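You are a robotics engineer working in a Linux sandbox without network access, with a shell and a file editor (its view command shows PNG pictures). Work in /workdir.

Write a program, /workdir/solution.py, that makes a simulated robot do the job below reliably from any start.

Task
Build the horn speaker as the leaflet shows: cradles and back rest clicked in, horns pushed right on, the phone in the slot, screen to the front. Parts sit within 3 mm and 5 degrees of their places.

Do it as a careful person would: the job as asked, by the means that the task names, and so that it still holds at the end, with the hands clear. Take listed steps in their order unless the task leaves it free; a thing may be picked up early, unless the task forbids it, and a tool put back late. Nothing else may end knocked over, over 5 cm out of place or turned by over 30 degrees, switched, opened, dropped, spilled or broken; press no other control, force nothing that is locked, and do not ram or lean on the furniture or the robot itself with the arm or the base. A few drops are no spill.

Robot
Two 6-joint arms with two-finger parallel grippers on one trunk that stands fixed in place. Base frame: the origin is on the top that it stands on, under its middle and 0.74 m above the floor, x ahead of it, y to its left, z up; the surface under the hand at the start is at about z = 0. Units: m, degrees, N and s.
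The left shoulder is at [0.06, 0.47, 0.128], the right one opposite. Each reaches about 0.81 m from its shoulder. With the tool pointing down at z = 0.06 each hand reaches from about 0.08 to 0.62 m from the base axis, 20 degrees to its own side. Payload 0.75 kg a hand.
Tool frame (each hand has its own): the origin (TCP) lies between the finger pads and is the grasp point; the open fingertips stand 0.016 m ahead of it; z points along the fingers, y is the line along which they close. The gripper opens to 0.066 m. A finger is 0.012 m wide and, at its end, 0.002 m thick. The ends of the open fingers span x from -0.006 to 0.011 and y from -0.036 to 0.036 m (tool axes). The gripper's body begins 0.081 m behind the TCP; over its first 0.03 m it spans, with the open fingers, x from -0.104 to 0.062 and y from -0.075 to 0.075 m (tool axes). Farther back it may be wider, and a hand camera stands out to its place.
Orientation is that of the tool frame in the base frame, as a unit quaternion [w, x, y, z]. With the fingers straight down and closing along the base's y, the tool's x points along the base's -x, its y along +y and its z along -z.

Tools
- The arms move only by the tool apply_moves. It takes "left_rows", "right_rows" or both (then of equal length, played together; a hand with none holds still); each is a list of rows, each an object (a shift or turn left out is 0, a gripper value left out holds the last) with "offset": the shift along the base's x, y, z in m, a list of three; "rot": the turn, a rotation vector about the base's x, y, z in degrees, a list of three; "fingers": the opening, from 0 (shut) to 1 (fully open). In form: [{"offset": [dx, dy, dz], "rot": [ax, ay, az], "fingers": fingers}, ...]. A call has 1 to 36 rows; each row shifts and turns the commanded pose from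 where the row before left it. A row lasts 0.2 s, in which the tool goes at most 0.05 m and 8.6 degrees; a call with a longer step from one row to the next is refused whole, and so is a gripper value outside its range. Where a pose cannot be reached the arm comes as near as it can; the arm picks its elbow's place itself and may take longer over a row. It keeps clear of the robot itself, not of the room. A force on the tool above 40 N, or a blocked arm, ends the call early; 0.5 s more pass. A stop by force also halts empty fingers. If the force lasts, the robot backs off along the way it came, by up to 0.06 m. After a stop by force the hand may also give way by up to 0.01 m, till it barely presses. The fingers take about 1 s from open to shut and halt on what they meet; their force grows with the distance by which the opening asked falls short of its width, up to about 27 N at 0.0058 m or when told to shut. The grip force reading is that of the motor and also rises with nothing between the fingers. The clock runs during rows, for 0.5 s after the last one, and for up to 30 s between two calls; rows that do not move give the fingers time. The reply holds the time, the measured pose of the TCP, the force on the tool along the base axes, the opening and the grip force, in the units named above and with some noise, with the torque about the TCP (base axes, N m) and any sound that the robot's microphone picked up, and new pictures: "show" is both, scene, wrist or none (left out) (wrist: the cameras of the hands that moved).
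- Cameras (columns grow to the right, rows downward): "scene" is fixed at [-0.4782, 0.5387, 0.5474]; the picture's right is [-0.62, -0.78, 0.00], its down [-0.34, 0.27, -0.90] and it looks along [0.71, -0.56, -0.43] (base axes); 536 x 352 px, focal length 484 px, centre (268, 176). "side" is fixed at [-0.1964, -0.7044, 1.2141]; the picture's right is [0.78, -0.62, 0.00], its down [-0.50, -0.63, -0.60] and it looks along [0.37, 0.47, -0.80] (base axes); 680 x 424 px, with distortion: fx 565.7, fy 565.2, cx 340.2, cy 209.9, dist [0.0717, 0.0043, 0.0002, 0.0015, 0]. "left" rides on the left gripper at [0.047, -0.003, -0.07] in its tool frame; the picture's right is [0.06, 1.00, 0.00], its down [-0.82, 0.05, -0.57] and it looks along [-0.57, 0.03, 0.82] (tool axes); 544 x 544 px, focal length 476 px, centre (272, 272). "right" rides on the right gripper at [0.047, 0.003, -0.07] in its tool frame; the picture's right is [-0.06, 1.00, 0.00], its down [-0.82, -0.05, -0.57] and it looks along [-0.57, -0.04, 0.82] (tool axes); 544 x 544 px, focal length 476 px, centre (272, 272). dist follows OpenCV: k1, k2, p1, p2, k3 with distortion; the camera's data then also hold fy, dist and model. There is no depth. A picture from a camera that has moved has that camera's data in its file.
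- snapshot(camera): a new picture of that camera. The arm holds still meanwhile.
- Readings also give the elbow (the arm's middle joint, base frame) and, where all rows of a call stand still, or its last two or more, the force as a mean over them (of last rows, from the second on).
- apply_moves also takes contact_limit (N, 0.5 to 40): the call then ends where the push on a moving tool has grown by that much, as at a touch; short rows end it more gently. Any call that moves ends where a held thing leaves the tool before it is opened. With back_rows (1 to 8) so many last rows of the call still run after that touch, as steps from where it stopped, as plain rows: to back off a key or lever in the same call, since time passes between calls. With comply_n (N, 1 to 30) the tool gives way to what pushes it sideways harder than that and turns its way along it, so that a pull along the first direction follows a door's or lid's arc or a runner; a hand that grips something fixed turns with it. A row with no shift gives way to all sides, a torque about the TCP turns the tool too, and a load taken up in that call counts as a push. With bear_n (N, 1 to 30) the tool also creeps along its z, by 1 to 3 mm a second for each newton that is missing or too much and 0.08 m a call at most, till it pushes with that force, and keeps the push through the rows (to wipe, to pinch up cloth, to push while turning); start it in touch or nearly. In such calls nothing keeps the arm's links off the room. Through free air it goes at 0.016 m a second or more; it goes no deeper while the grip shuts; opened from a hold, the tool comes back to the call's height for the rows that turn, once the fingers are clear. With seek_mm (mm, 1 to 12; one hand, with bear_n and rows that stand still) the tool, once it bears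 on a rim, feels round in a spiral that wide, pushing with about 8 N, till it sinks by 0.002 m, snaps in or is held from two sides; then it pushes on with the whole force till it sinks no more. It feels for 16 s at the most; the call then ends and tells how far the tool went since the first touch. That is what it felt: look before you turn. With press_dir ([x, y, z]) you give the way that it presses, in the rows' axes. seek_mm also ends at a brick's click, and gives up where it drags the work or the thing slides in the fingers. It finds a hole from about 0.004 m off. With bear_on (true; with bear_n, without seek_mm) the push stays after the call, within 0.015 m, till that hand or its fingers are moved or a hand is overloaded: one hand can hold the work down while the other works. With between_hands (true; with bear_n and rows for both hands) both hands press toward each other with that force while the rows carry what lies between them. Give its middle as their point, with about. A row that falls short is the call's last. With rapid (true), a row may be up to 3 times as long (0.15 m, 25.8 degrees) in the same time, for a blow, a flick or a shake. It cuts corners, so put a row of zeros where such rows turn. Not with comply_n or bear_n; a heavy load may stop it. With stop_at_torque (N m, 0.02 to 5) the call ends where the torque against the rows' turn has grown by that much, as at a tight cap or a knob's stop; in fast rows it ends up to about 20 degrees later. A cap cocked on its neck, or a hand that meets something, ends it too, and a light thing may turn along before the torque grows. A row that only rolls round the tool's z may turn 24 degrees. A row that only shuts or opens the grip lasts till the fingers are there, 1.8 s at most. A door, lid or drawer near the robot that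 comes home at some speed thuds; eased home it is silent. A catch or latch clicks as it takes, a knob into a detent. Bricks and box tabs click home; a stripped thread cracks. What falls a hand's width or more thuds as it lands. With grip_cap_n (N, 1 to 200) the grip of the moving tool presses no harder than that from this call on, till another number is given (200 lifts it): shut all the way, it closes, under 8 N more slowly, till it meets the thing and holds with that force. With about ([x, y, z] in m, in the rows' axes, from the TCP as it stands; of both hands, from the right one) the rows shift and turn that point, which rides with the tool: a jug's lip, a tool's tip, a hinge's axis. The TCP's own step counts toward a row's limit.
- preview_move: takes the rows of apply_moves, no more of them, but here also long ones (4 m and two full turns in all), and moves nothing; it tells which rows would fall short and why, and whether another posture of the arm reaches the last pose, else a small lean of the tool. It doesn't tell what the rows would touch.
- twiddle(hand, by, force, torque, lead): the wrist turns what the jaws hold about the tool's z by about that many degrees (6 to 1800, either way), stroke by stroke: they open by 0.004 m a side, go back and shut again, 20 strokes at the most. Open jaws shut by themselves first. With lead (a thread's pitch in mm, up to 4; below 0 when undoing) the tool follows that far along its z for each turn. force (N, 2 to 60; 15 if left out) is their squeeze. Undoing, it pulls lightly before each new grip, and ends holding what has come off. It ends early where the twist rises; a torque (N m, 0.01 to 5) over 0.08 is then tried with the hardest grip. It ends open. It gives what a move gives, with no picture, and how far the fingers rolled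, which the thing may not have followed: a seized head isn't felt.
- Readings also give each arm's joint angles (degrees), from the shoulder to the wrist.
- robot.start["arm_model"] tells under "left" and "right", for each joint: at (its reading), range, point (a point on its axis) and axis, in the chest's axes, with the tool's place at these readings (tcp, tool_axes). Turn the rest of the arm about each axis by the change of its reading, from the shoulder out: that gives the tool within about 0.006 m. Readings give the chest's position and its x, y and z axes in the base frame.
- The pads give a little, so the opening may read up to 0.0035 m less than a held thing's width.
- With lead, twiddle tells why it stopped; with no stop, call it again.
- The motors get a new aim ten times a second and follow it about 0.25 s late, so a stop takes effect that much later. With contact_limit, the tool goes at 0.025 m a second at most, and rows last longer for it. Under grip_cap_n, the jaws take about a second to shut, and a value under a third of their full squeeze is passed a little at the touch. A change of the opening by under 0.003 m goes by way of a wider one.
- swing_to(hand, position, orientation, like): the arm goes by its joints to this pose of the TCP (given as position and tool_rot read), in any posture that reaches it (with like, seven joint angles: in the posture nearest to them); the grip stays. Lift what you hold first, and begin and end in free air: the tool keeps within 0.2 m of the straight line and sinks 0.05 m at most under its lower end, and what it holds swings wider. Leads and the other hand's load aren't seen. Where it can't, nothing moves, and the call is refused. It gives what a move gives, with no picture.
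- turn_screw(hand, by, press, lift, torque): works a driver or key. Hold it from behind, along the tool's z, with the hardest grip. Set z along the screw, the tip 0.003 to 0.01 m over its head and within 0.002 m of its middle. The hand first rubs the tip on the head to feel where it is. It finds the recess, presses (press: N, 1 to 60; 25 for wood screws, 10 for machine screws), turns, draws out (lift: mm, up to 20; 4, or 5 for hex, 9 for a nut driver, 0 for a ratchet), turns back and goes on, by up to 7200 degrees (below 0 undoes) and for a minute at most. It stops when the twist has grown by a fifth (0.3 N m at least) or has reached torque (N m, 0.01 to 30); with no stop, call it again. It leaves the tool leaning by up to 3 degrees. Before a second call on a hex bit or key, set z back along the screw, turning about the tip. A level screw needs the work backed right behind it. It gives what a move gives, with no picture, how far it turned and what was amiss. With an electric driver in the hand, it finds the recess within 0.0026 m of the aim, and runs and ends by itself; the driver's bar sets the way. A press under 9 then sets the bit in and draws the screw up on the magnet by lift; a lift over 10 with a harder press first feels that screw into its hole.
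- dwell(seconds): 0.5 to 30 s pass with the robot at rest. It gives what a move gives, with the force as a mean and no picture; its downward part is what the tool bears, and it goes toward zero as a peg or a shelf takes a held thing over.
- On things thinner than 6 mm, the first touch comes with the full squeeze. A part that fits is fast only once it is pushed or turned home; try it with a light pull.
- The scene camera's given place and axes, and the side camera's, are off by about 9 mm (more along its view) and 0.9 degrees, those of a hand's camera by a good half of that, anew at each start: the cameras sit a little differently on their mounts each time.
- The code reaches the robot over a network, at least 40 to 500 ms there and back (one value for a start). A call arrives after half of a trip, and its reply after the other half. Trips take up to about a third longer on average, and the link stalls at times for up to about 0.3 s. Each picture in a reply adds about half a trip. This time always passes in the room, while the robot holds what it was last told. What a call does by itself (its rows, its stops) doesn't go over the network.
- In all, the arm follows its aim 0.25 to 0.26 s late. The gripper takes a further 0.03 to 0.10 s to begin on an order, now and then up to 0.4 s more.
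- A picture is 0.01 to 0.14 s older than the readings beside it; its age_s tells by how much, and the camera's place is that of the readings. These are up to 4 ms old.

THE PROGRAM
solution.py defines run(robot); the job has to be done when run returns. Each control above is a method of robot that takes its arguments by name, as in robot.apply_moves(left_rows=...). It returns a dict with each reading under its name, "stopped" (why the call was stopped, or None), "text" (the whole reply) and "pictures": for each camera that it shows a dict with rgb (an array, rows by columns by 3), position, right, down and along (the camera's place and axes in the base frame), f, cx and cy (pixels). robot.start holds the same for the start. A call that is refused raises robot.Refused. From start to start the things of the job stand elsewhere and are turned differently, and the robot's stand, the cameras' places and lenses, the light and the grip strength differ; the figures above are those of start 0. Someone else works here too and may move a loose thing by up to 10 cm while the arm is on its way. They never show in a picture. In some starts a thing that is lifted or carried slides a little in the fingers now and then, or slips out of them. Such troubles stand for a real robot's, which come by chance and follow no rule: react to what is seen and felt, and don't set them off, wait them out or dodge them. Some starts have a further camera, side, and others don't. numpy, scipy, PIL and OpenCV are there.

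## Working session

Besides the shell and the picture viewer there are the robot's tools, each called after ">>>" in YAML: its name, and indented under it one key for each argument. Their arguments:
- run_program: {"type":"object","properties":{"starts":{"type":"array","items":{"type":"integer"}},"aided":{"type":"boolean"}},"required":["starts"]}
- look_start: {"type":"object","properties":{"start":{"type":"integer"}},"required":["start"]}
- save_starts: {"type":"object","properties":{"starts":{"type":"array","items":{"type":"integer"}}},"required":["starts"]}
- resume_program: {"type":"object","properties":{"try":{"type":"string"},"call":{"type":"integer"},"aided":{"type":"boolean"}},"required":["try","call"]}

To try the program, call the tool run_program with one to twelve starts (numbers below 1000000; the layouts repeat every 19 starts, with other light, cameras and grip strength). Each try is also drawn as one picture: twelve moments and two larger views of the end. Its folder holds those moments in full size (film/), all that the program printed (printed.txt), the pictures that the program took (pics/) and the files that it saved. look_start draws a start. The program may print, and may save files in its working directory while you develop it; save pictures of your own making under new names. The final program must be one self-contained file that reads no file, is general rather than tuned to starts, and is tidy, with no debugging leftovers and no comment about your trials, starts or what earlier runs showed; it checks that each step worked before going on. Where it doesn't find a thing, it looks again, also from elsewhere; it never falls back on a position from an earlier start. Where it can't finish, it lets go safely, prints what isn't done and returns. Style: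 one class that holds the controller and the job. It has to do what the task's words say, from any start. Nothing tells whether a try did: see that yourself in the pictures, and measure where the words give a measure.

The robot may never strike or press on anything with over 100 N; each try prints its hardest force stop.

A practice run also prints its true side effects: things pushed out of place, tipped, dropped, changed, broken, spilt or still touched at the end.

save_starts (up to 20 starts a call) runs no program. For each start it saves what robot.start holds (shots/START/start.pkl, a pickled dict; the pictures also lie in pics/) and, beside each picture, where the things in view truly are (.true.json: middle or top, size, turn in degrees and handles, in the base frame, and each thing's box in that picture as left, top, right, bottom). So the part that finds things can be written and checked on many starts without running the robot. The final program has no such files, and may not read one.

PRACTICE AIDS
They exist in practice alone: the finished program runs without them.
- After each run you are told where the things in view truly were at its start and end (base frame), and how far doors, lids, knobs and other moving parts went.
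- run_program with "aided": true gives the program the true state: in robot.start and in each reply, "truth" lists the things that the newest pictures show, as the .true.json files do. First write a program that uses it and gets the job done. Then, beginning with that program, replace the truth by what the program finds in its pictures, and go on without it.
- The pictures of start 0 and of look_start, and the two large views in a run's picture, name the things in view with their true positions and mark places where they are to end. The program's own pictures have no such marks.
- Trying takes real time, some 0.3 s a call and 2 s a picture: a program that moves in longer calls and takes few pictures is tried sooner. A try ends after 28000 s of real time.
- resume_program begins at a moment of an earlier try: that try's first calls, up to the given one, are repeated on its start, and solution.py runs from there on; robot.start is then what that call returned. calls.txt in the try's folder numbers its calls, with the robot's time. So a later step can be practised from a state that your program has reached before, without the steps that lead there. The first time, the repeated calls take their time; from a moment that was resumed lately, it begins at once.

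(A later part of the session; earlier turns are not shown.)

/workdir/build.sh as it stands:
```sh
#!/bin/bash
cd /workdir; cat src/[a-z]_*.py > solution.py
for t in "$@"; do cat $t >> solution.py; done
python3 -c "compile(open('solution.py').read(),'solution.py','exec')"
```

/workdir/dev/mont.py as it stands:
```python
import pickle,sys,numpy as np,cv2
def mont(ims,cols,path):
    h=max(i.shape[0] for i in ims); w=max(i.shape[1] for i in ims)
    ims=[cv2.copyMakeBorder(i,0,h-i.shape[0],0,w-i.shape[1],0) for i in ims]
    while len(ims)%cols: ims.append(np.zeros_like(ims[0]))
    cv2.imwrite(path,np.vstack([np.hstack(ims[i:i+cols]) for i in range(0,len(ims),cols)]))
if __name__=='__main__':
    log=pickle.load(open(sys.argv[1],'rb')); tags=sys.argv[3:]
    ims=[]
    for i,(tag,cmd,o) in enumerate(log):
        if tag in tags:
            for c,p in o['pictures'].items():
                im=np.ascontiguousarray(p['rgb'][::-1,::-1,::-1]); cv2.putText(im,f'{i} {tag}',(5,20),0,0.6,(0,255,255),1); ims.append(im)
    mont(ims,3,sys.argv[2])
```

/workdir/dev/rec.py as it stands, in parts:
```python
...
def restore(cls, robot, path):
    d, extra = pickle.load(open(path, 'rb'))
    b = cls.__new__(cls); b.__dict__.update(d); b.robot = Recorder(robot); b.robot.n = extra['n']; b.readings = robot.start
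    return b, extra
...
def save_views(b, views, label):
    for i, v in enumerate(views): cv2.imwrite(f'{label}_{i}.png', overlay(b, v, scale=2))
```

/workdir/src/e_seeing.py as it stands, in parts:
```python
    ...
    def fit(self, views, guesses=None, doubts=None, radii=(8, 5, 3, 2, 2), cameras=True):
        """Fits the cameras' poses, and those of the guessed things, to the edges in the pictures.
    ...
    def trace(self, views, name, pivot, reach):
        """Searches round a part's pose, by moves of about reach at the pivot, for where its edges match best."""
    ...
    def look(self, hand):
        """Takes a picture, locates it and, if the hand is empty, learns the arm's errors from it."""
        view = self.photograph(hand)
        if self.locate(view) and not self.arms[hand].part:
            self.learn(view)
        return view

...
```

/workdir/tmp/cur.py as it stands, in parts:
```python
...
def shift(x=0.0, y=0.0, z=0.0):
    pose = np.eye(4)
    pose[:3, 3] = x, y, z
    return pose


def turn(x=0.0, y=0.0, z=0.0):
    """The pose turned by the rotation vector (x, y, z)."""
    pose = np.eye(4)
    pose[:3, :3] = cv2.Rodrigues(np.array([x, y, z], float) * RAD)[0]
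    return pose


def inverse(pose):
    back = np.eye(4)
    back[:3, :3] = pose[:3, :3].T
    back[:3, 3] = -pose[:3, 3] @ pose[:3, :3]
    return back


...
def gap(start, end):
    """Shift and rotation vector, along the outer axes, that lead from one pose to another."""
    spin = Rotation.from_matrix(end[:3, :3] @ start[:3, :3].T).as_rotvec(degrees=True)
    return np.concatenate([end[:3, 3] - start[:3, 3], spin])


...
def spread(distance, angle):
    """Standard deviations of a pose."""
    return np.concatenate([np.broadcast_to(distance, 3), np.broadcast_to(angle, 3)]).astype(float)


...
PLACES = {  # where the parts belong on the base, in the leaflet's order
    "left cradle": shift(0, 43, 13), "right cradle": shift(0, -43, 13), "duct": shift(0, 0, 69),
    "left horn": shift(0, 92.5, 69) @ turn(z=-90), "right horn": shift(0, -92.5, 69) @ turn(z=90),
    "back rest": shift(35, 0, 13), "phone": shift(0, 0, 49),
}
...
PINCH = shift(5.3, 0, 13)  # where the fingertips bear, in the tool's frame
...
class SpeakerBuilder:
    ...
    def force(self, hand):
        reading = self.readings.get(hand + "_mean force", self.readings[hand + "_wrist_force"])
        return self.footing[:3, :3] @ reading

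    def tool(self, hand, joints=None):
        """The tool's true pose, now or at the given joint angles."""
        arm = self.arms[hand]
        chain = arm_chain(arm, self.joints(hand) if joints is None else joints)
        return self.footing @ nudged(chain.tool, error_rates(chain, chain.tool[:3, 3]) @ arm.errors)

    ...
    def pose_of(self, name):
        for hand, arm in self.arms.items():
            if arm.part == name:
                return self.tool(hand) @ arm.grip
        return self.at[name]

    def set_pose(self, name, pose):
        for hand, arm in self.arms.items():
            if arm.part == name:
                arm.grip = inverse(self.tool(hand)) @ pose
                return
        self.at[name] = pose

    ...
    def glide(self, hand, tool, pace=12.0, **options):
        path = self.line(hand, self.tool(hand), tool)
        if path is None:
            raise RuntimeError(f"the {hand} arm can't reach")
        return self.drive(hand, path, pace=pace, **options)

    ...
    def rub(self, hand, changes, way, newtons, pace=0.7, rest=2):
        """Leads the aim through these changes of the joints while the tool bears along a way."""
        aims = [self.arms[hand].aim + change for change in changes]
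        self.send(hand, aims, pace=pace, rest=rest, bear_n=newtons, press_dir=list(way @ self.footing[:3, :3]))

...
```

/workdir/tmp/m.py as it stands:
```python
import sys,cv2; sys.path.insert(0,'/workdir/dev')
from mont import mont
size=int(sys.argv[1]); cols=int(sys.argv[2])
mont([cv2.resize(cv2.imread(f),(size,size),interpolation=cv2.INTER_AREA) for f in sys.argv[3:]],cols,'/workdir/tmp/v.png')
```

>>> run_program:
  starts: [3,9,4]
  aided: true

```text
start 3: the program ran to its end; ended at 327 s after 135 calls; force stops 0; side effects: sp horn0 is still touched; picture: runs/018_start3/film.png
truly, at the start (base frame, m): grey sound duct middle [0.289, 0.252, 0.035], turned -106.0 degrees; orange horn middle [0.171, 0.33, 0.053], turned -90.0 degrees; orange horn middle [0.171, -0.22, 0.053], turned -90.0 degrees; teal phone middle [0.303, -0.01, 0.071], turned -90.0 degrees; notched cradle middle [0.283, -0.135, 0.04], turned -90.0 degrees; notched cradle middle [0.283, -0.19, 0.04], turned -90.0 degrees; padded back rest middle [0.293, 0.125, 0.073], turned -90.0 degrees; speaker leaflet middle [0.487, 0.025, 0.133], turned -78.0 degrees; speaker parts board middle [0.215, 0.055, 0.022], turned -90.0 degrees; slotted speaker base middle [0.18, 0.055, 0.015], turned -90.0 degrees
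truly, at the end (base frame, m): grey sound duct middle [0.18, 0.057, 0.069], turned -90.0 degrees; orange horn middle [0.18, 0.193, 0.067], turned -180.0 degrees; orange horn middle [0.171, -0.22, 0.053], turned -90.0 degrees; teal phone middle [0.303, -0.01, 0.071], turned -90.0 degrees; notched cradle middle [0.18, 0.099, 0.043], turned 90.0 degrees; notched cradle middle [0.18, 0.013, 0.043], turned -90.0 degrees; padded back rest middle [0.293, 0.125, 0.073], turned -90.0 degrees; slotted speaker base middle [0.18, 0.056, 0.015], turned -90.0 degrees; speaker parts board middle [0.215, 0.055, 0.022], turned -90.0 degrees; speaker leaflet middle [0.487, 0.025, 0.133], turned -78.0 degrees
left cradle right cost 1.7 [ 0.  0. 17.] [ 0.  0. -1.]
   watch 0.70 265 [0.18 0.22 0.24 0.47 0.31 0.35] in hand [-3.54  0.35  1.12  0.5  -0.65 -0.17] opening 5.1000000000000005
checkpoint left_cradle call 32
   above [-3.33  0.77  3.1 ]
   touch [-3.35  0.69 -5.34] [ 1.25  6.47 -0.19]
   push [-0.08 -0.38 -7.24] [2.69 3.84 2.95] [ 0.94 -6.99  0.12]
   upright [-0.54  0.11 -1.7   1.   -0.05  0.16] [ 0.81 -7.04  3.88] True
   press [-0.43 -0.06 -1.78  0.88 -0.04  0.38] [-1.52 -7.03  4.12] True
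   still [-0.79 -3.06  8.  ]
   result True 0.93 [ 0.61 -0.63 -0.39 -0.15 -0.06  0.42] t 119
right cradle right cost 0.5 [ 0.  0. 17.] [ 0.  0. -1.]
   watch 0.83 298 [0.19 0.22 0.25 0.43 0.34 0.37] in hand [-0.76 -2.15 -0.66  0.98 -0.4   0.46] opening 5.0
checkpoint right_cradle call 68
   above [-4.19 -1.66  0.63]
   touch [-3.39 -0.   -4.68] [-0.05 -0.07  2.06]
   push [-1.88 -1.53 -4.62] [-1.11  0.6   0.56] [-0.37  7.24  0.03]
   push [ 0.68 -0.64 -5.28] [-2.87  0.15  0.72] [-0.01  6.69  0.27]
   upright [ 1.36 -0.47  0.8  -0.19  0.4   0.11] [-2.94  1.53  0.83] False
   press [ 0.74 -0.03  0.6  -0.18  0.27 -0.23] [0.58 0.37 5.49] True
   still [1.21 0.78 5.17]
   result True 0.98 [-0.38  0.79  0.39  0.54  0.16  0.26] t 205
duct left cost 0.2 [ 0. -0. -2.] [ 0. -0. -1.]
   watch 0.77 843 [0.14 0.17 0.21 0.13 0.24 0.11] in hand [-0.47 -1.18 -1.13 -0.1   0.26  0.13] opening 43.3
checkpoint duct call 102
   above [ 0.14 -0.45 33.45 -0.26  0.4   0.  ]
   slide [-0.02 -0.96 29.73 -0.59 -0.09  0.13] [-0.4 -0.2  1.5] True
   slide [-0.97  2.31 19.36  0.61 -0.14 -0.08] [ 1.2  -0.31  0.5 ] False
   slide [-0.64  1.48  9.57  0.6  -0.12 -0.08] [ 0.09 -1.2   0.7 ] False
   slide [-0.95  0.13  1.34 -0.06 -0.08 -0.16] [-0.7  -0.59  0.6 ] True
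   slide [-0.57  1.21  0.85  0.18  0.34  0.08] [-0.2 -0.5  3.5] False
   home [-0.44  1.31  0.78  0.26  0.25  0.08] [-0.76 -0.73  3.49] True
   still [-0.69 -0.58  2.98]
   result True 0.80 [ 0.32  1.68 -0.21  0.23 -0.43  0.28] t 286
left horn left cost 0.2 [26.  0.  0.] [ 0.  0. -1.]
   watch 0.70 163 [0.21 2.28 0.72 1.09 0.64 0.33] in hand [-12.79  -0.04   1.39   0.36   8.49   0.13] opening 49.3
checkpoint left_horn call 135

start 9: the program ran to its end; ended at 248 s after 104 calls; force stops 0; side effects: none; picture: runs/018_start9/film.png
truly, at the start (base frame, m): grey sound duct middle [0.285, 0.236, 0.035], turned 72.0 degrees; orange horn middle [0.171, 0.23, 0.053], turned -90.0 degrees; orange horn middle [0.171, -0.32, 0.053], turned -90.0 degrees; teal phone middle [0.303, -0.11, 0.071], turned -90.0 degrees; notched cradle middle [0.283, -0.235, 0.04], turned -90.0 degrees; notched cradle middle [0.283, -0.29, 0.04], turned -90.0 degrees; padded back rest middle [0.293, 0.025, 0.073], turned -90.0 degrees; speaker leaflet middle [0.482, -0.019, 0.133], turned -88.0 degrees; speaker parts board middle [0.215, -0.045, 0.022], turned -90.0 degrees; slotted speaker base middle [0.18, -0.045, 0.015], turned -90.0 degrees
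truly, at the end (base frame, m): grey sound duct middle [0.18, -0.041, 0.069], turned 90.0 degrees; orange horn middle [0.171, 0.23, 0.053], turned -90.0 degrees; orange horn middle [0.171, -0.32, 0.053], turned -90.0 degrees; teal phone middle [0.303, -0.11, 0.071], turned -90.0 degrees; notched cradle middle [0.18, 0.001, 0.043], turned -90.0 degrees; notched cradle middle [0.181, -0.087, 0.043], turned -90.0 degrees; padded back rest middle [0.293, 0.025, 0.073], turned -90.0 degrees; slotted speaker base middle [0.181, -0.044, 0.015], turned -90.0 degrees; speaker parts board middle [0.215, -0.045, 0.022], turned -90.0 degrees; speaker leaflet middle [0.482, -0.019, 0.133], turned -88.0 degrees
left cradle right cost 0.5 [ 0.  0. 17.] [ 0.  0. -1.]
   watch 0.75 305 [0.16 0.25 0.22 0.48 0.25 0.33] in hand [-0.7   1.   -4.55  0.45 -0.42  0.26] opening 4.7
checkpoint left_cradle call 30
   above [-4.84 -1.04  1.34]
   touch [-3.34  0.51  0.08] [-0.06  0.66  1.05]
   touch [-3.09 -0.7  -3.19] [-0.83 -0.31  1.47]
   push [-0.1  -0.49 -3.27] [-1.11  0.8   0.8 ] [-0.01  6.63  0.3 ]
   upright [-0.11 -0.16  1.17 -0.16  0.52 -0.06] [-1.36  3.14  2.4 ] True
   press [-0.11 -0.07  1.17 -0.16  0.52 -0.06] [0.47 1.56 4.2 ] True
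   still [0.47 1.85 3.47]
   result True 0.91 [-0.04  0.22  0.1   0.3  -0.02  0.34] t 111
right cradle right cost 0.5 [ 0.  0. 17.] [ 0.  0. -1.]
   watch 0.87 347 [0.14 0.24 0.21 0.45 0.26 0.39] in hand [-0.35 -0.71 -1.86  0.05 -0.11  0.68] opening 5.0
checkpoint right_cradle call 62
   above [-3.78 -0.06  1.97]
   touch [-3.25 -0.62 -1.92] [-0.4   0.41  1.43]
   push [ 0.53 -0.25 -5.57] [-0.8   0.57  1.37] [0.07 6.74 0.22]
   upright [ 0.48 -0.11 -0.   -0.24  0.65  0.09] [-0.71  2.68  2.87] True
   press [ 0.66  0.03 -0.13 -0.23  0.27 -0.04] [0.17 2.2  4.62] True
   still [0.12 2.1  4.27]
   result True 0.96 [0.17 0.47 0.17 0.57 0.06 0.38] t 180
duct left cost 0.2 [ 0.  0. -2.] [ 0.  0. -1.]
   watch 0.73 761 [0.15 0.17 0.17 0.12 0.24 0.12] in hand [-0.81 -0.7   0.57  0.32  0.2  -0.1 ] opening 43.0
checkpoint duct call 91
   above [-0.54  0.55 36.72 -0.05  0.04 -0.12]
   slide [ 0.   -0.77 29.67 -0.46 -0.05 -0.04] [-0.19 -0.6   0.6 ] False
   slide [ 0.15  2.86 16.56  0.6   0.02  0.12] [-1.65  2.97 -0.3 ] False
   slide [ 0.41  1.86  5.82  0.37 -0.07  0.29] [ 0.5   0.01 -0.7 ] False
   slide [-0.44  2.11 -0.    0.44  0.33 -0.16] [0.06 2.1  0.3 ] True
   home [-0.25  3.14 -0.09  0.6   0.33 -0.16] [ 0.12 -2.1   2.99] False
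   still [-0.23  1.59  0.  ]
   result True 0.78 [ 0.7   4.66 -0.39  0.48 -0.64  0.2 ] t 248

start 4: the program crashed; ended at 194 s after 81 calls; force stops 0; side effects: none; picture: runs/018_start4/film.png
truly, at the start (base frame, m): grey sound duct middle [0.152, 0.124, 0.035], turned 176.0 degrees; orange horn middle [0.171, 0.23, 0.053], turned -90.0 degrees; orange horn middle [0.171, -0.32, 0.053], turned -90.0 degrees; teal phone middle [0.303, -0.11, 0.071], turned -90.0 degrees; notched cradle middle [0.283, -0.235, 0.04], turned -90.0 degrees; notched cradle middle [0.283, -0.29, 0.04], turned -90.0 degrees; padded back rest middle [0.293, 0.025, 0.073], turned -90.0 degrees; speaker leaflet middle [0.477, -0.036, 0.133], turned -88.0 degrees; speaker parts board middle [0.215, -0.045, 0.022], turned -90.0 degrees; slotted speaker base middle [0.18, -0.045, 0.015], turned -90.0 degrees
truly, at the end (base frame, m): grey sound duct middle [0.247, 0.135, 0.035], turned 178.0 degrees; orange horn middle [0.171, 0.23, 0.053], turned -90.0 degrees; orange horn middle [0.171, -0.32, 0.053], turned -90.0 degrees; teal phone middle [0.303, -0.11, 0.071], turned -90.0 degrees; notched cradle middle [0.18, -0.002, 0.043], turned -90.0 degrees; notched cradle middle [0.18, -0.088, 0.043], turned -90.0 degrees; padded back rest middle [0.293, 0.025, 0.073], turned -90.0 degrees; slotted speaker base middle [0.18, -0.045, 0.015], turned -90.0 degrees; speaker parts board middle [0.215, -0.045, 0.022], turned -90.0 degrees; speaker leaflet middle [0.477, -0.036, 0.133], turned -88.0 degrees
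left cradle right cost 0.5 [ 0.  0. 17.] [ 0.  0. -1.]
   watch 0.83 362 [0.14 0.23 0.22 0.48 0.26 0.33] in hand [-0.25  0.43  3.27  0.66 -0.99  0.16] opening 5.2
checkpoint left_cradle call 31
   above [-4.06  0.16 -0.05]
   touch [-4.24  0.46 -3.98] [ 0.31 -0.14  2.54]
   push [-3.07 -0.49 -3.93] [-0.79  0.37  1.51] [-0.34  6.81  0.29]
   push [ 0.5  -0.39 -3.68] [-1.13  0.88 -0.37] [-0.22  6.36  0.29]
   upright [ 0.29 -0.11  0.58 -0.38  0.44  0.28] [-1.41  3.34  1.66] True
   press [ 0.31  0.08  0.58 -0.13  0.22  0.06] [2.03 2.18 1.92] True
   still [2.04 2.41 3.69]
   result True 0.89 [ 0.14  0.17  0.07  0.11 -0.11  0.45] t 108
right cradle right cost 0.4 [ 0.  0. 17.] [ 0.  0. -1.]
   watch 0.83 340 [0.14 0.24 0.22 0.47 0.26 0.39] in hand [-0.28 -0.51  1.94 -0.33 -0.89  0.39] opening 5.1000000000000005
checkpoint right_cradle call 61
   above [-3.66 -1.36  0.02]
   touch [-3.42  0.2  -1.03] [ 0.6  -0.41  2.01]
   touch [-3.32 -0.29 -4.19] [ 0.47 -0.61  3.94]
   push [-2.9  -0.43 -4.08] [-0.01 -0.23  2.12] [-0.39  6.6   0.2 ]
   push [-0.9   0.19 -4.36] [-0.69  0.34  2.03] [-0.05  6.51  0.32]
   push [ 1.02 -0.12 -5.16] [-4.59 -1.36  2.49] [-0.05  6.29  0.21]
   upright [ 1.18  0.04  0.1  -0.29  0.23  0.22] [-3.29  0.9   2.28] True
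   press [ 0.49  0.06 -0.1  -0.28  0.22 -0.01] [2.86 1.8  3.91] True
   still [2.71 1.16 3.12]
   result True 0.96 [0.08 0.44 0.18 0.66 0.03 0.33] t 184
duct left cost 0.2 [ 0.  0. -2.] [ 0.  0. -1.]
Traceback (most recent call last):
  File "solution.py", line 1285, in run
    if not step(b, name): break
           ~~~~^^^^^^^^^
  File "solution.py", line 1256, in step
    b.park(OTHER[h]); b.pick(name, g); arm = b.arms[h]
                      ~~~~~~^^^^^^^^^
  File "solution.py", line 1094, in pick
    raise RuntimeError(f"the {name} isn't where it was")
RuntimeError: the duct isn't where it was
```

```bash
cd /workdir && ls runs/018_start9 runs/018_start3 && python3 tmp/m.py 700 2 runs/018_start9/endductduct_0.png runs/018_start3/endductduct_0.png runs/018_start3/lefthhorn_0.png runs/018_start3/lefthhorn_1.png
```

```text
runs/018_start3:
calls.txt
ck_duct.pkl
ck_left_cradle.pkl
ck_left_horn.pkl
ck_right_cradle.pkl
ductduct_0.png
ductduct_1.png
endductduct_0.png
endleftccradle_0.png
endrightcradle_0.png
film
film.png
leftccradle_0.png
leftccradle_1.png
lefthhorn_0.png
lefthhorn_1.png
pics
printed.txt
replies.pkl
rightcradle_0.png
rightcradle_1.png
solution.py

runs/018_start9:
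calls.txt
ck_duct.pkl
ck_left_cradle.pkl
ck_right_cradle.pkl
ductduct_0.png
ductduct_1.png
endductduct_0.png
endleftccradle_0.png
endrightcradle_0.png
film
film.png
leftccradle_0.png
leftccradle_1.png
pics
printed.txt
replies.pkl
rightcradle_0.png
rightcradle_1.png
solution.py
```

View /workdir/tmp/v.png

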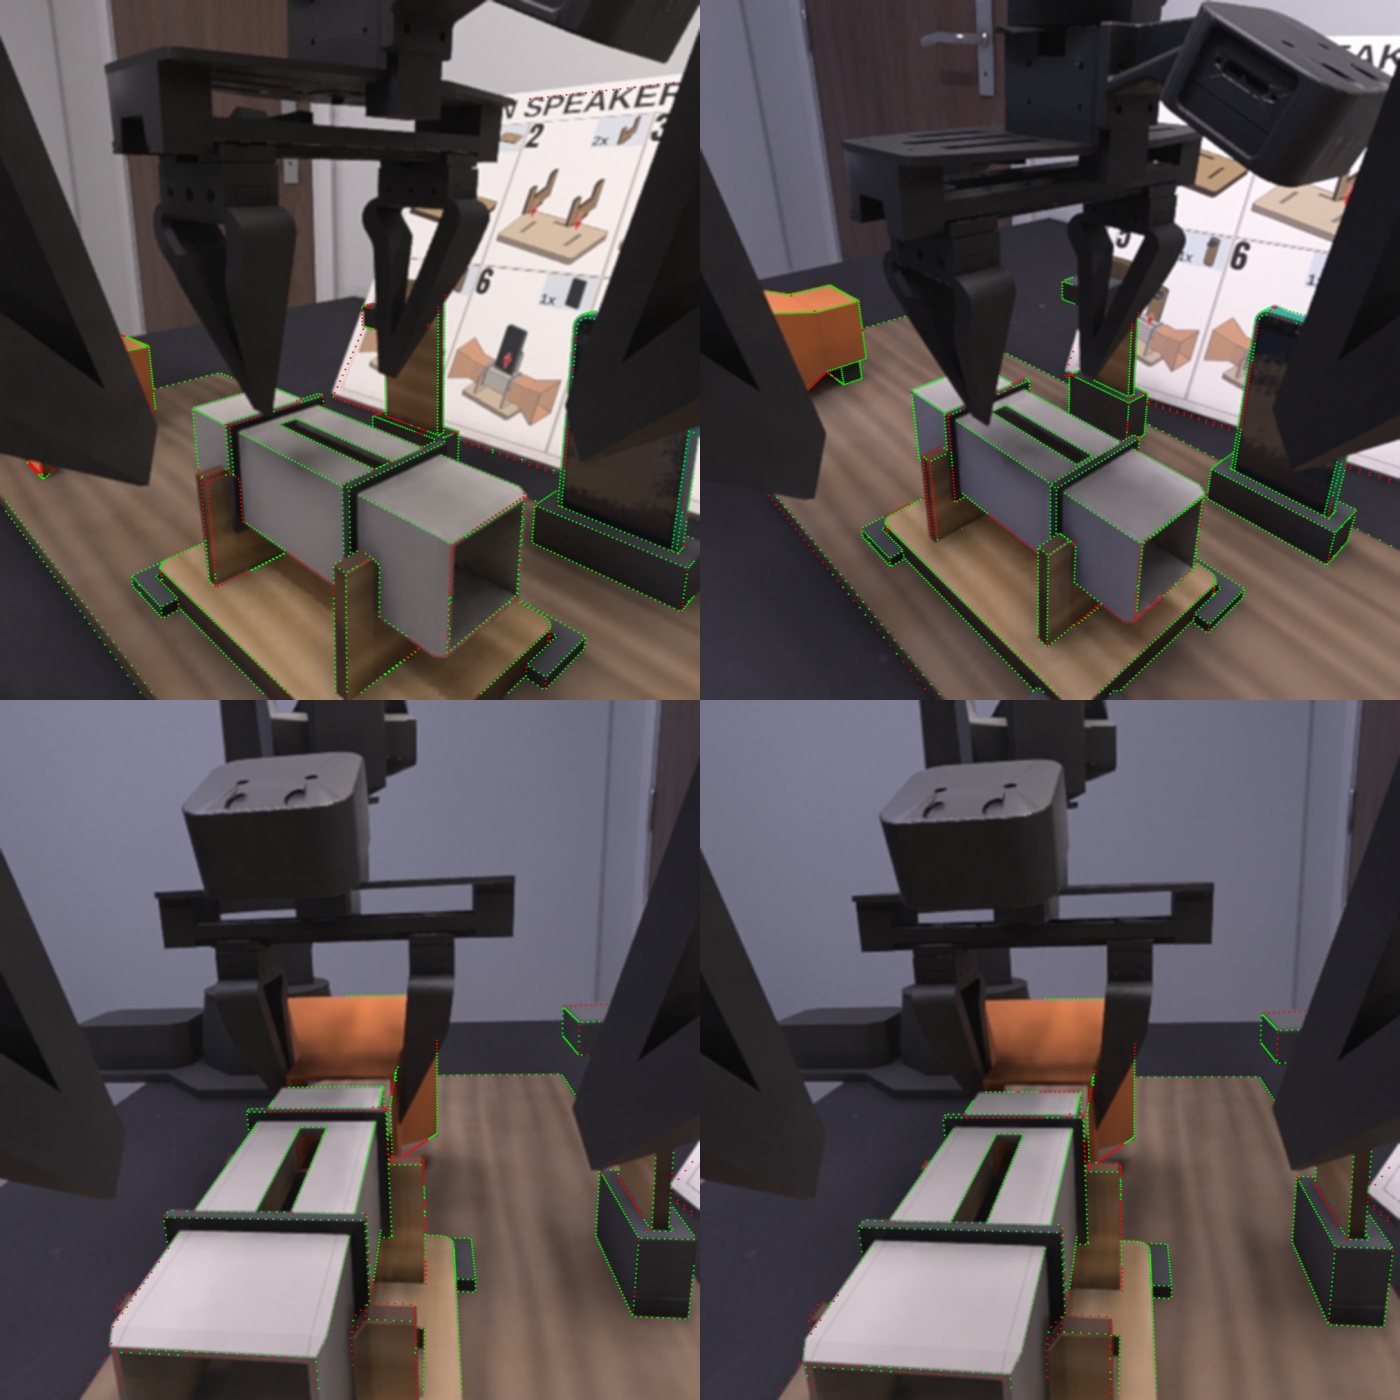

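```bash
cd /workdir && cat > dev/t2.py <<'E'
def run(robot):
    b, e = restore(SpeakerBuilder, robot, '/workdir/runs/018_start3/ck_left_horn.pkl')
    h = 'left'; arm = b.arms[h]; name = arm.part; g = e['g']; arm.grip = g.grip
    def measure(label, wide=False):
        own = b.look(h); obs = b.look('right'); views = [own, obs]
        guess = b.trace(views, name, b.tool(h) @ PINCH, spread((6, 1, 7), (1, 10, 1))) if wide else b.pose_of(name)
        f = b.fit(views, {name: guess, 'duct': b.at['duct'], 'base': b.at['base']}, {name: spread(3, 3), 'duct': spread(2, 2), 'base': spread(1, 1)}, radii=(8, 5, 3, 2, 2))
        g0 = arm.grip; b.set_pose(name, f[name].pose); b.at['duct'] = f['duct'].pose; b.at['base'] = f['base'].pose
        print(label, own.found, '%.2f %.2f' % (f[name].share, f['duct'].share), 'horn-duct', gap(PLACES[name], shift(z=69) @ inverse(b.at['duct'] @ (turn(z=180) if b.at['duct'][0, 0] < 0 else np.eye(4))) @ f[name].pose), 'duct', b.at['duct'][:3, 3], 'base', gap(np.eye(4), b.at['base']), 'slip', gap(g0, arm.grip))
        if wide: print(f[name].spread, f['duct'].spread)
        save_views(b, views, label)
    measure('m0', True)
    place = b.at['duct'] @ (turn(z=180) if b.at['duct'][0, 0] < 0 else np.eye(4)) @ shift(z=-69) @ PLACES[name]
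    way = -place[:3, 0] * -1
    for d in (44, 38, 33):
        b.glide(h, shift(*-d * way) @ place @ inverse(arm.grip), pace=4)
    print(gap(place, b.pose_of(name)))
    measure('m1')
    for k, n in enumerate((1, 1, 1, 2, 3, 5, 7)):
        b.rub(h, [], way, n, rest=12)
        print(n, gap(place, b.pose_of(name)), b.force(h), b.readings.get('heard'))
        measure('m%d' % (k + 2))
E
./build.sh dev/rec.py dev/t2.py
```

```text
(no output)
```

>>> resume_program:
  try: "018_start3"
  call: 135
  aided: true

```text
start 3: the program ran to its end; ended at 382 s after 28 calls; force stops 0; side effects: sp horn0 is still touched; picture: runs/019_start3/film.png
truly, at the start (base frame, m): grey sound duct middle [0.289, 0.252, 0.035], turned -106.0 degrees; orange horn middle [0.171, 0.33, 0.053], turned -90.0 degrees; orange horn middle [0.171, -0.22, 0.053], turned -90.0 degrees; teal phone middle [0.303, -0.01, 0.071], turned -90.0 degrees; notched cradle middle [0.283, -0.135, 0.04], turned -90.0 degrees; notched cradle middle [0.283, -0.19, 0.04], turned -90.0 degrees; padded back rest middle [0.293, 0.125, 0.073], turned -90.0 degrees; speaker leaflet middle [0.487, 0.025, 0.133], turned -78.0 degrees; speaker parts board middle [0.215, 0.055, 0.022], turned -90.0 degrees; slotted speaker base middle [0.18, 0.055, 0.015], turned -90.0 degrees
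truly, at the end (base frame, m): grey sound duct middle [0.183, 0.004, 0.057], turned -89.0 degrees; orange horn middle [0.182, 0.132, 0.07], turned -178.0 degrees; orange horn middle [0.171, -0.22, 0.053], turned -90.0 degrees; teal phone middle [0.303, -0.01, 0.071], turned -90.0 degrees; notched cradle middle [0.181, 0.086, 0.044], turned 90.0 degrees; notched cradle middle [0.181, -0.017, 0.025], turned 90.0 degrees; padded back rest middle [0.293, 0.125, 0.073], turned -90.0 degrees; slotted speaker base middle [0.18, 0.055, 0.015], turned -90.0 degrees; speaker parts board middle [0.215, 0.055, 0.022], turned -90.0 degrees; speaker leaflet middle [0.487, 0.025, 0.133], turned -78.0 degrees
m0 True 0.59 0.82 horn-duct [-0.12 35.28 -5.55 10.25  0.85 -1.38] duct [-0.27  1.36 69.28] base [-0.16  0.39  0.22  0.01  0.02 -0.07] slip [-7.89 -0.77  0.67  0.86  9.3   0.83]
[0.29 0.67 0.45 0.57 0.65 0.38] [0.17 0.34 0.21 0.15 0.22 0.12]
[-0.82 32.61  1.05 -0.14 -0.16  0.12]
m1 True 0.53 0.93 horn-duct [-1.63 34.36  0.96 -3.87  0.09  0.38] duct [-0.39  1.5  69.3 ] base [-0.28  0.41  0.3   0.04  0.04 -0.14] slip [ 2.69 -0.34  0.03 -0.04 -3.55 -0.12]
1 [-0.91 28.78 -0.19 -3.86  0.08  0.11] [-0.64  2.07 -0.63] None
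m2 True 0.62 0.94 horn-duct [-0.69 30.49  0.84 -6.01 -0.13  0.11] duct [-0.42  1.46 69.26] base [-0.3   0.39  0.32  0.05  0.07 -0.15] slip [ 2.2  -0.04 -1.08 -0.1  -2.08  0.  ]
1 [-0.3  25.86  0.12 -6.03 -0.16  0.1 ] [-0.54  2.59 -0.37] None
m3 True 0.61 0.96 horn-duct [-0.45 32.29  0.59 -7.79  0.17 -0.18] duct [-0.1  -3.16 69.45] base [-0.19  0.4   0.22  0.09  0.06 -0.16] slip [ 2.2  -0.11 -0.88  0.4  -1.72  0.16]
1 [-0.75 26.06  0.4  -7.76  0.18 -0.12] [-0.56  3.11 -0.78] None
m4 True 0.65 0.95 horn-duct [-0.53 33.    1.61 -8.12  0.01 -0.27] duct [ 0.01 -4.96 69.47] base [-0.26  0.14  0.03 -0.05  0.2   0.  ] slip [ 0.84  0.16 -0.52 -0.12 -0.82  0.04]
2 [-0.2  25.43  0.66 -8.41  0.03 -0.15] [-0.5   4.03 -0.51] None
m5 True 0.61 0.96 horn-duct [-0.36 33.62  2.18 -8.12 -0.17 -0.4 ] duct [ 0.26 -6.43 70.18] base [-0.23  0.02  0.09 -0.07  0.26 -0.07] slip [ 0.78 -0.06 -0.31  0.1  -0.58  0.07]
3 [ 0.01 23.92  0.27 -8.75  0.19 -0.23] [-0.8   4.86 -0.04] None
m6 True 0.62 0.95 horn-duct [-0.45 33.52  2.41 -7.07 -0.03 -0.29] duct [ 0.51 -8.64 70.97] base [-0.16 -0.09  0.09 -0.04  0.29 -0.1 ] slip [ 0.01  0.07 -0.18  0.22  0.14 -0.02]
5 [-0.1   7.44  1.13 -9.12  0.17 -0.2 ] [-0.61  3.49 -0.56] None
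m7 True 0.58 0.21 horn-duct [ 2.   18.3   3.13 -7.44 -2.71 -2.06] duct [  0.89 -10.03  70.79] base [-0.16 -0.14  0.08 -0.05  0.35 -0.15] slip [ 0.01 -0.22  0.14 -0.89 -0.16 -0.03]
7 [  1.11 -14.9    0.21  -8.64  -0.64   0.29] [-1.16  4.89  0.63] None
m8 True 0.50 0.27 horn-duct [ 4.51 -5.28  6.88 -4.71 -4.88 -3.15] duct [ 0.18 -9.82 69.76] base [-0.16 -0.2   0.04 -0.03  0.38 -0.14] slip [0.98 0.44 0.04 0.01 0.07 0.11]
```

```bash
cd /workdir && python3 tmp/m.py 500 4 runs/019_start3/m{0,2,4,6}_0.png runs/019_start3/m{0,2,4,6}_1.png runs/019_start3/m{7,8}_{0,1}.png
```

```text
(no output)
```

View /workdir/tmp/v.png

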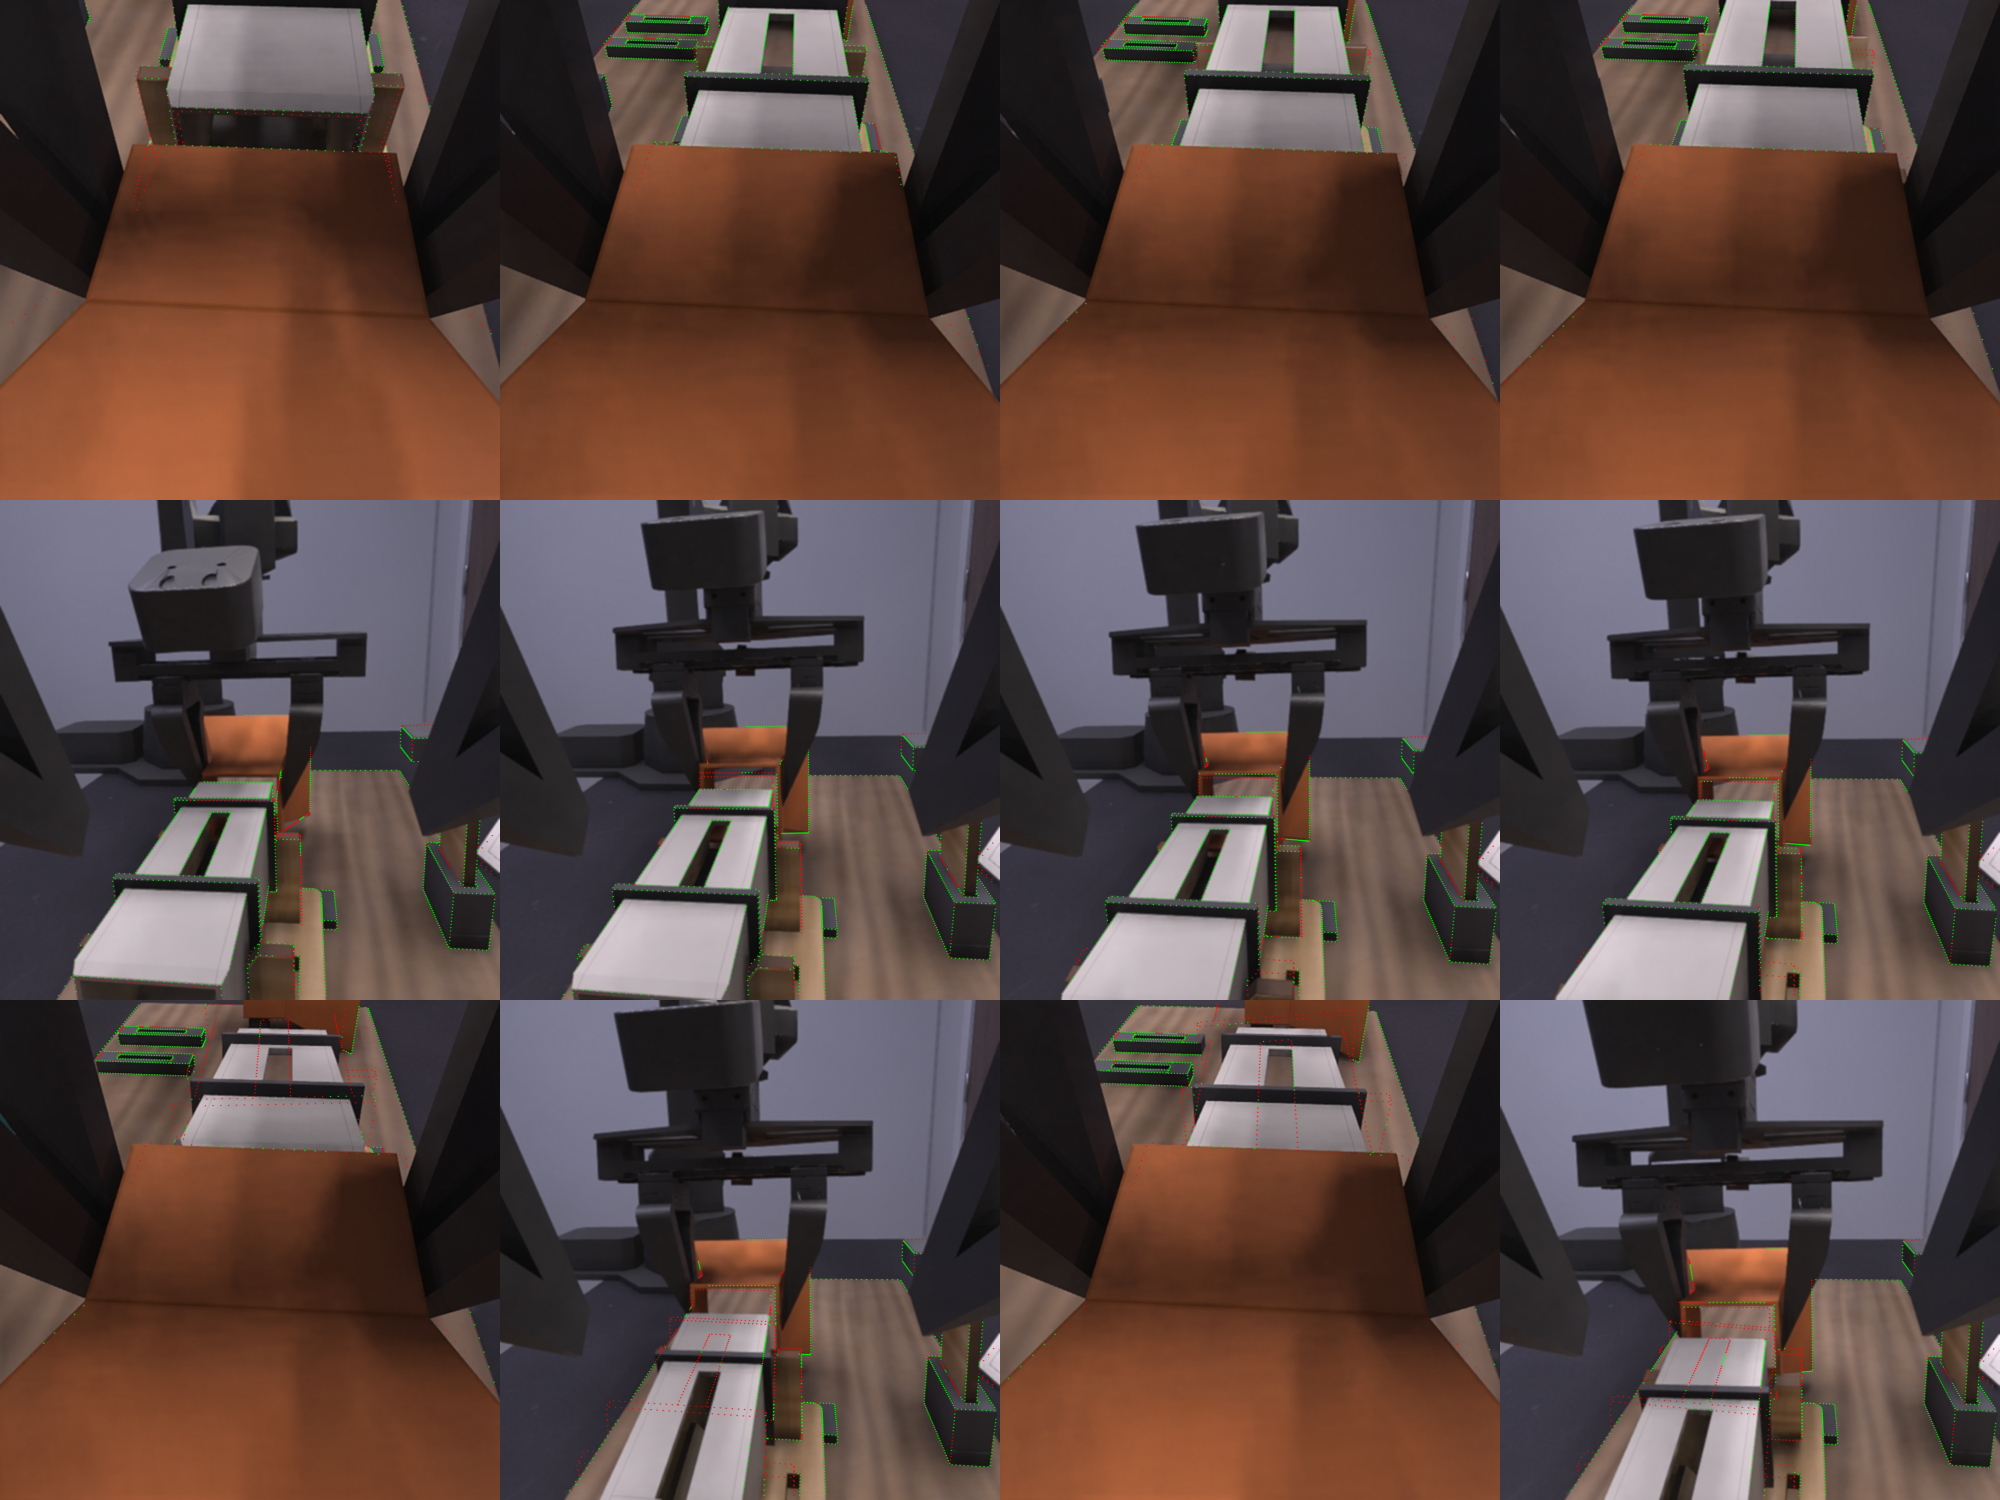

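```bash
cd /workdir
ls runs/019_start3/pics | head -30; python3 - <<'E'
import cv2
a=cv2.imread(sorted(__import__('glob').glob('/workdir/runs/019_start3/pics/*left*.png'))[1])
cv2.imwrite('/workdir/tmp/v.png',cv2.resize(a[::-1,::-1],None,fx=2.2,fy=2.2,interpolation=cv2.INTER_CUBIC))
E
```

```text
170_right.json
170_right.png
171_left.json
171_left.png
172_right.json
172_right.png
177_left.json
177_left.png
178_right.json
178_right.png
180_left.json
180_left.png
181_right.json
181_right.png
183_left.json
183_left.png
184_right.json
184_right.png
187_left.json
187_left.png
188_right.json
188_right.png
190_left.json
190_left.png
191_right.json
191_right.png
193_left.json
193_left.png
194_right.json
194_right.png
```

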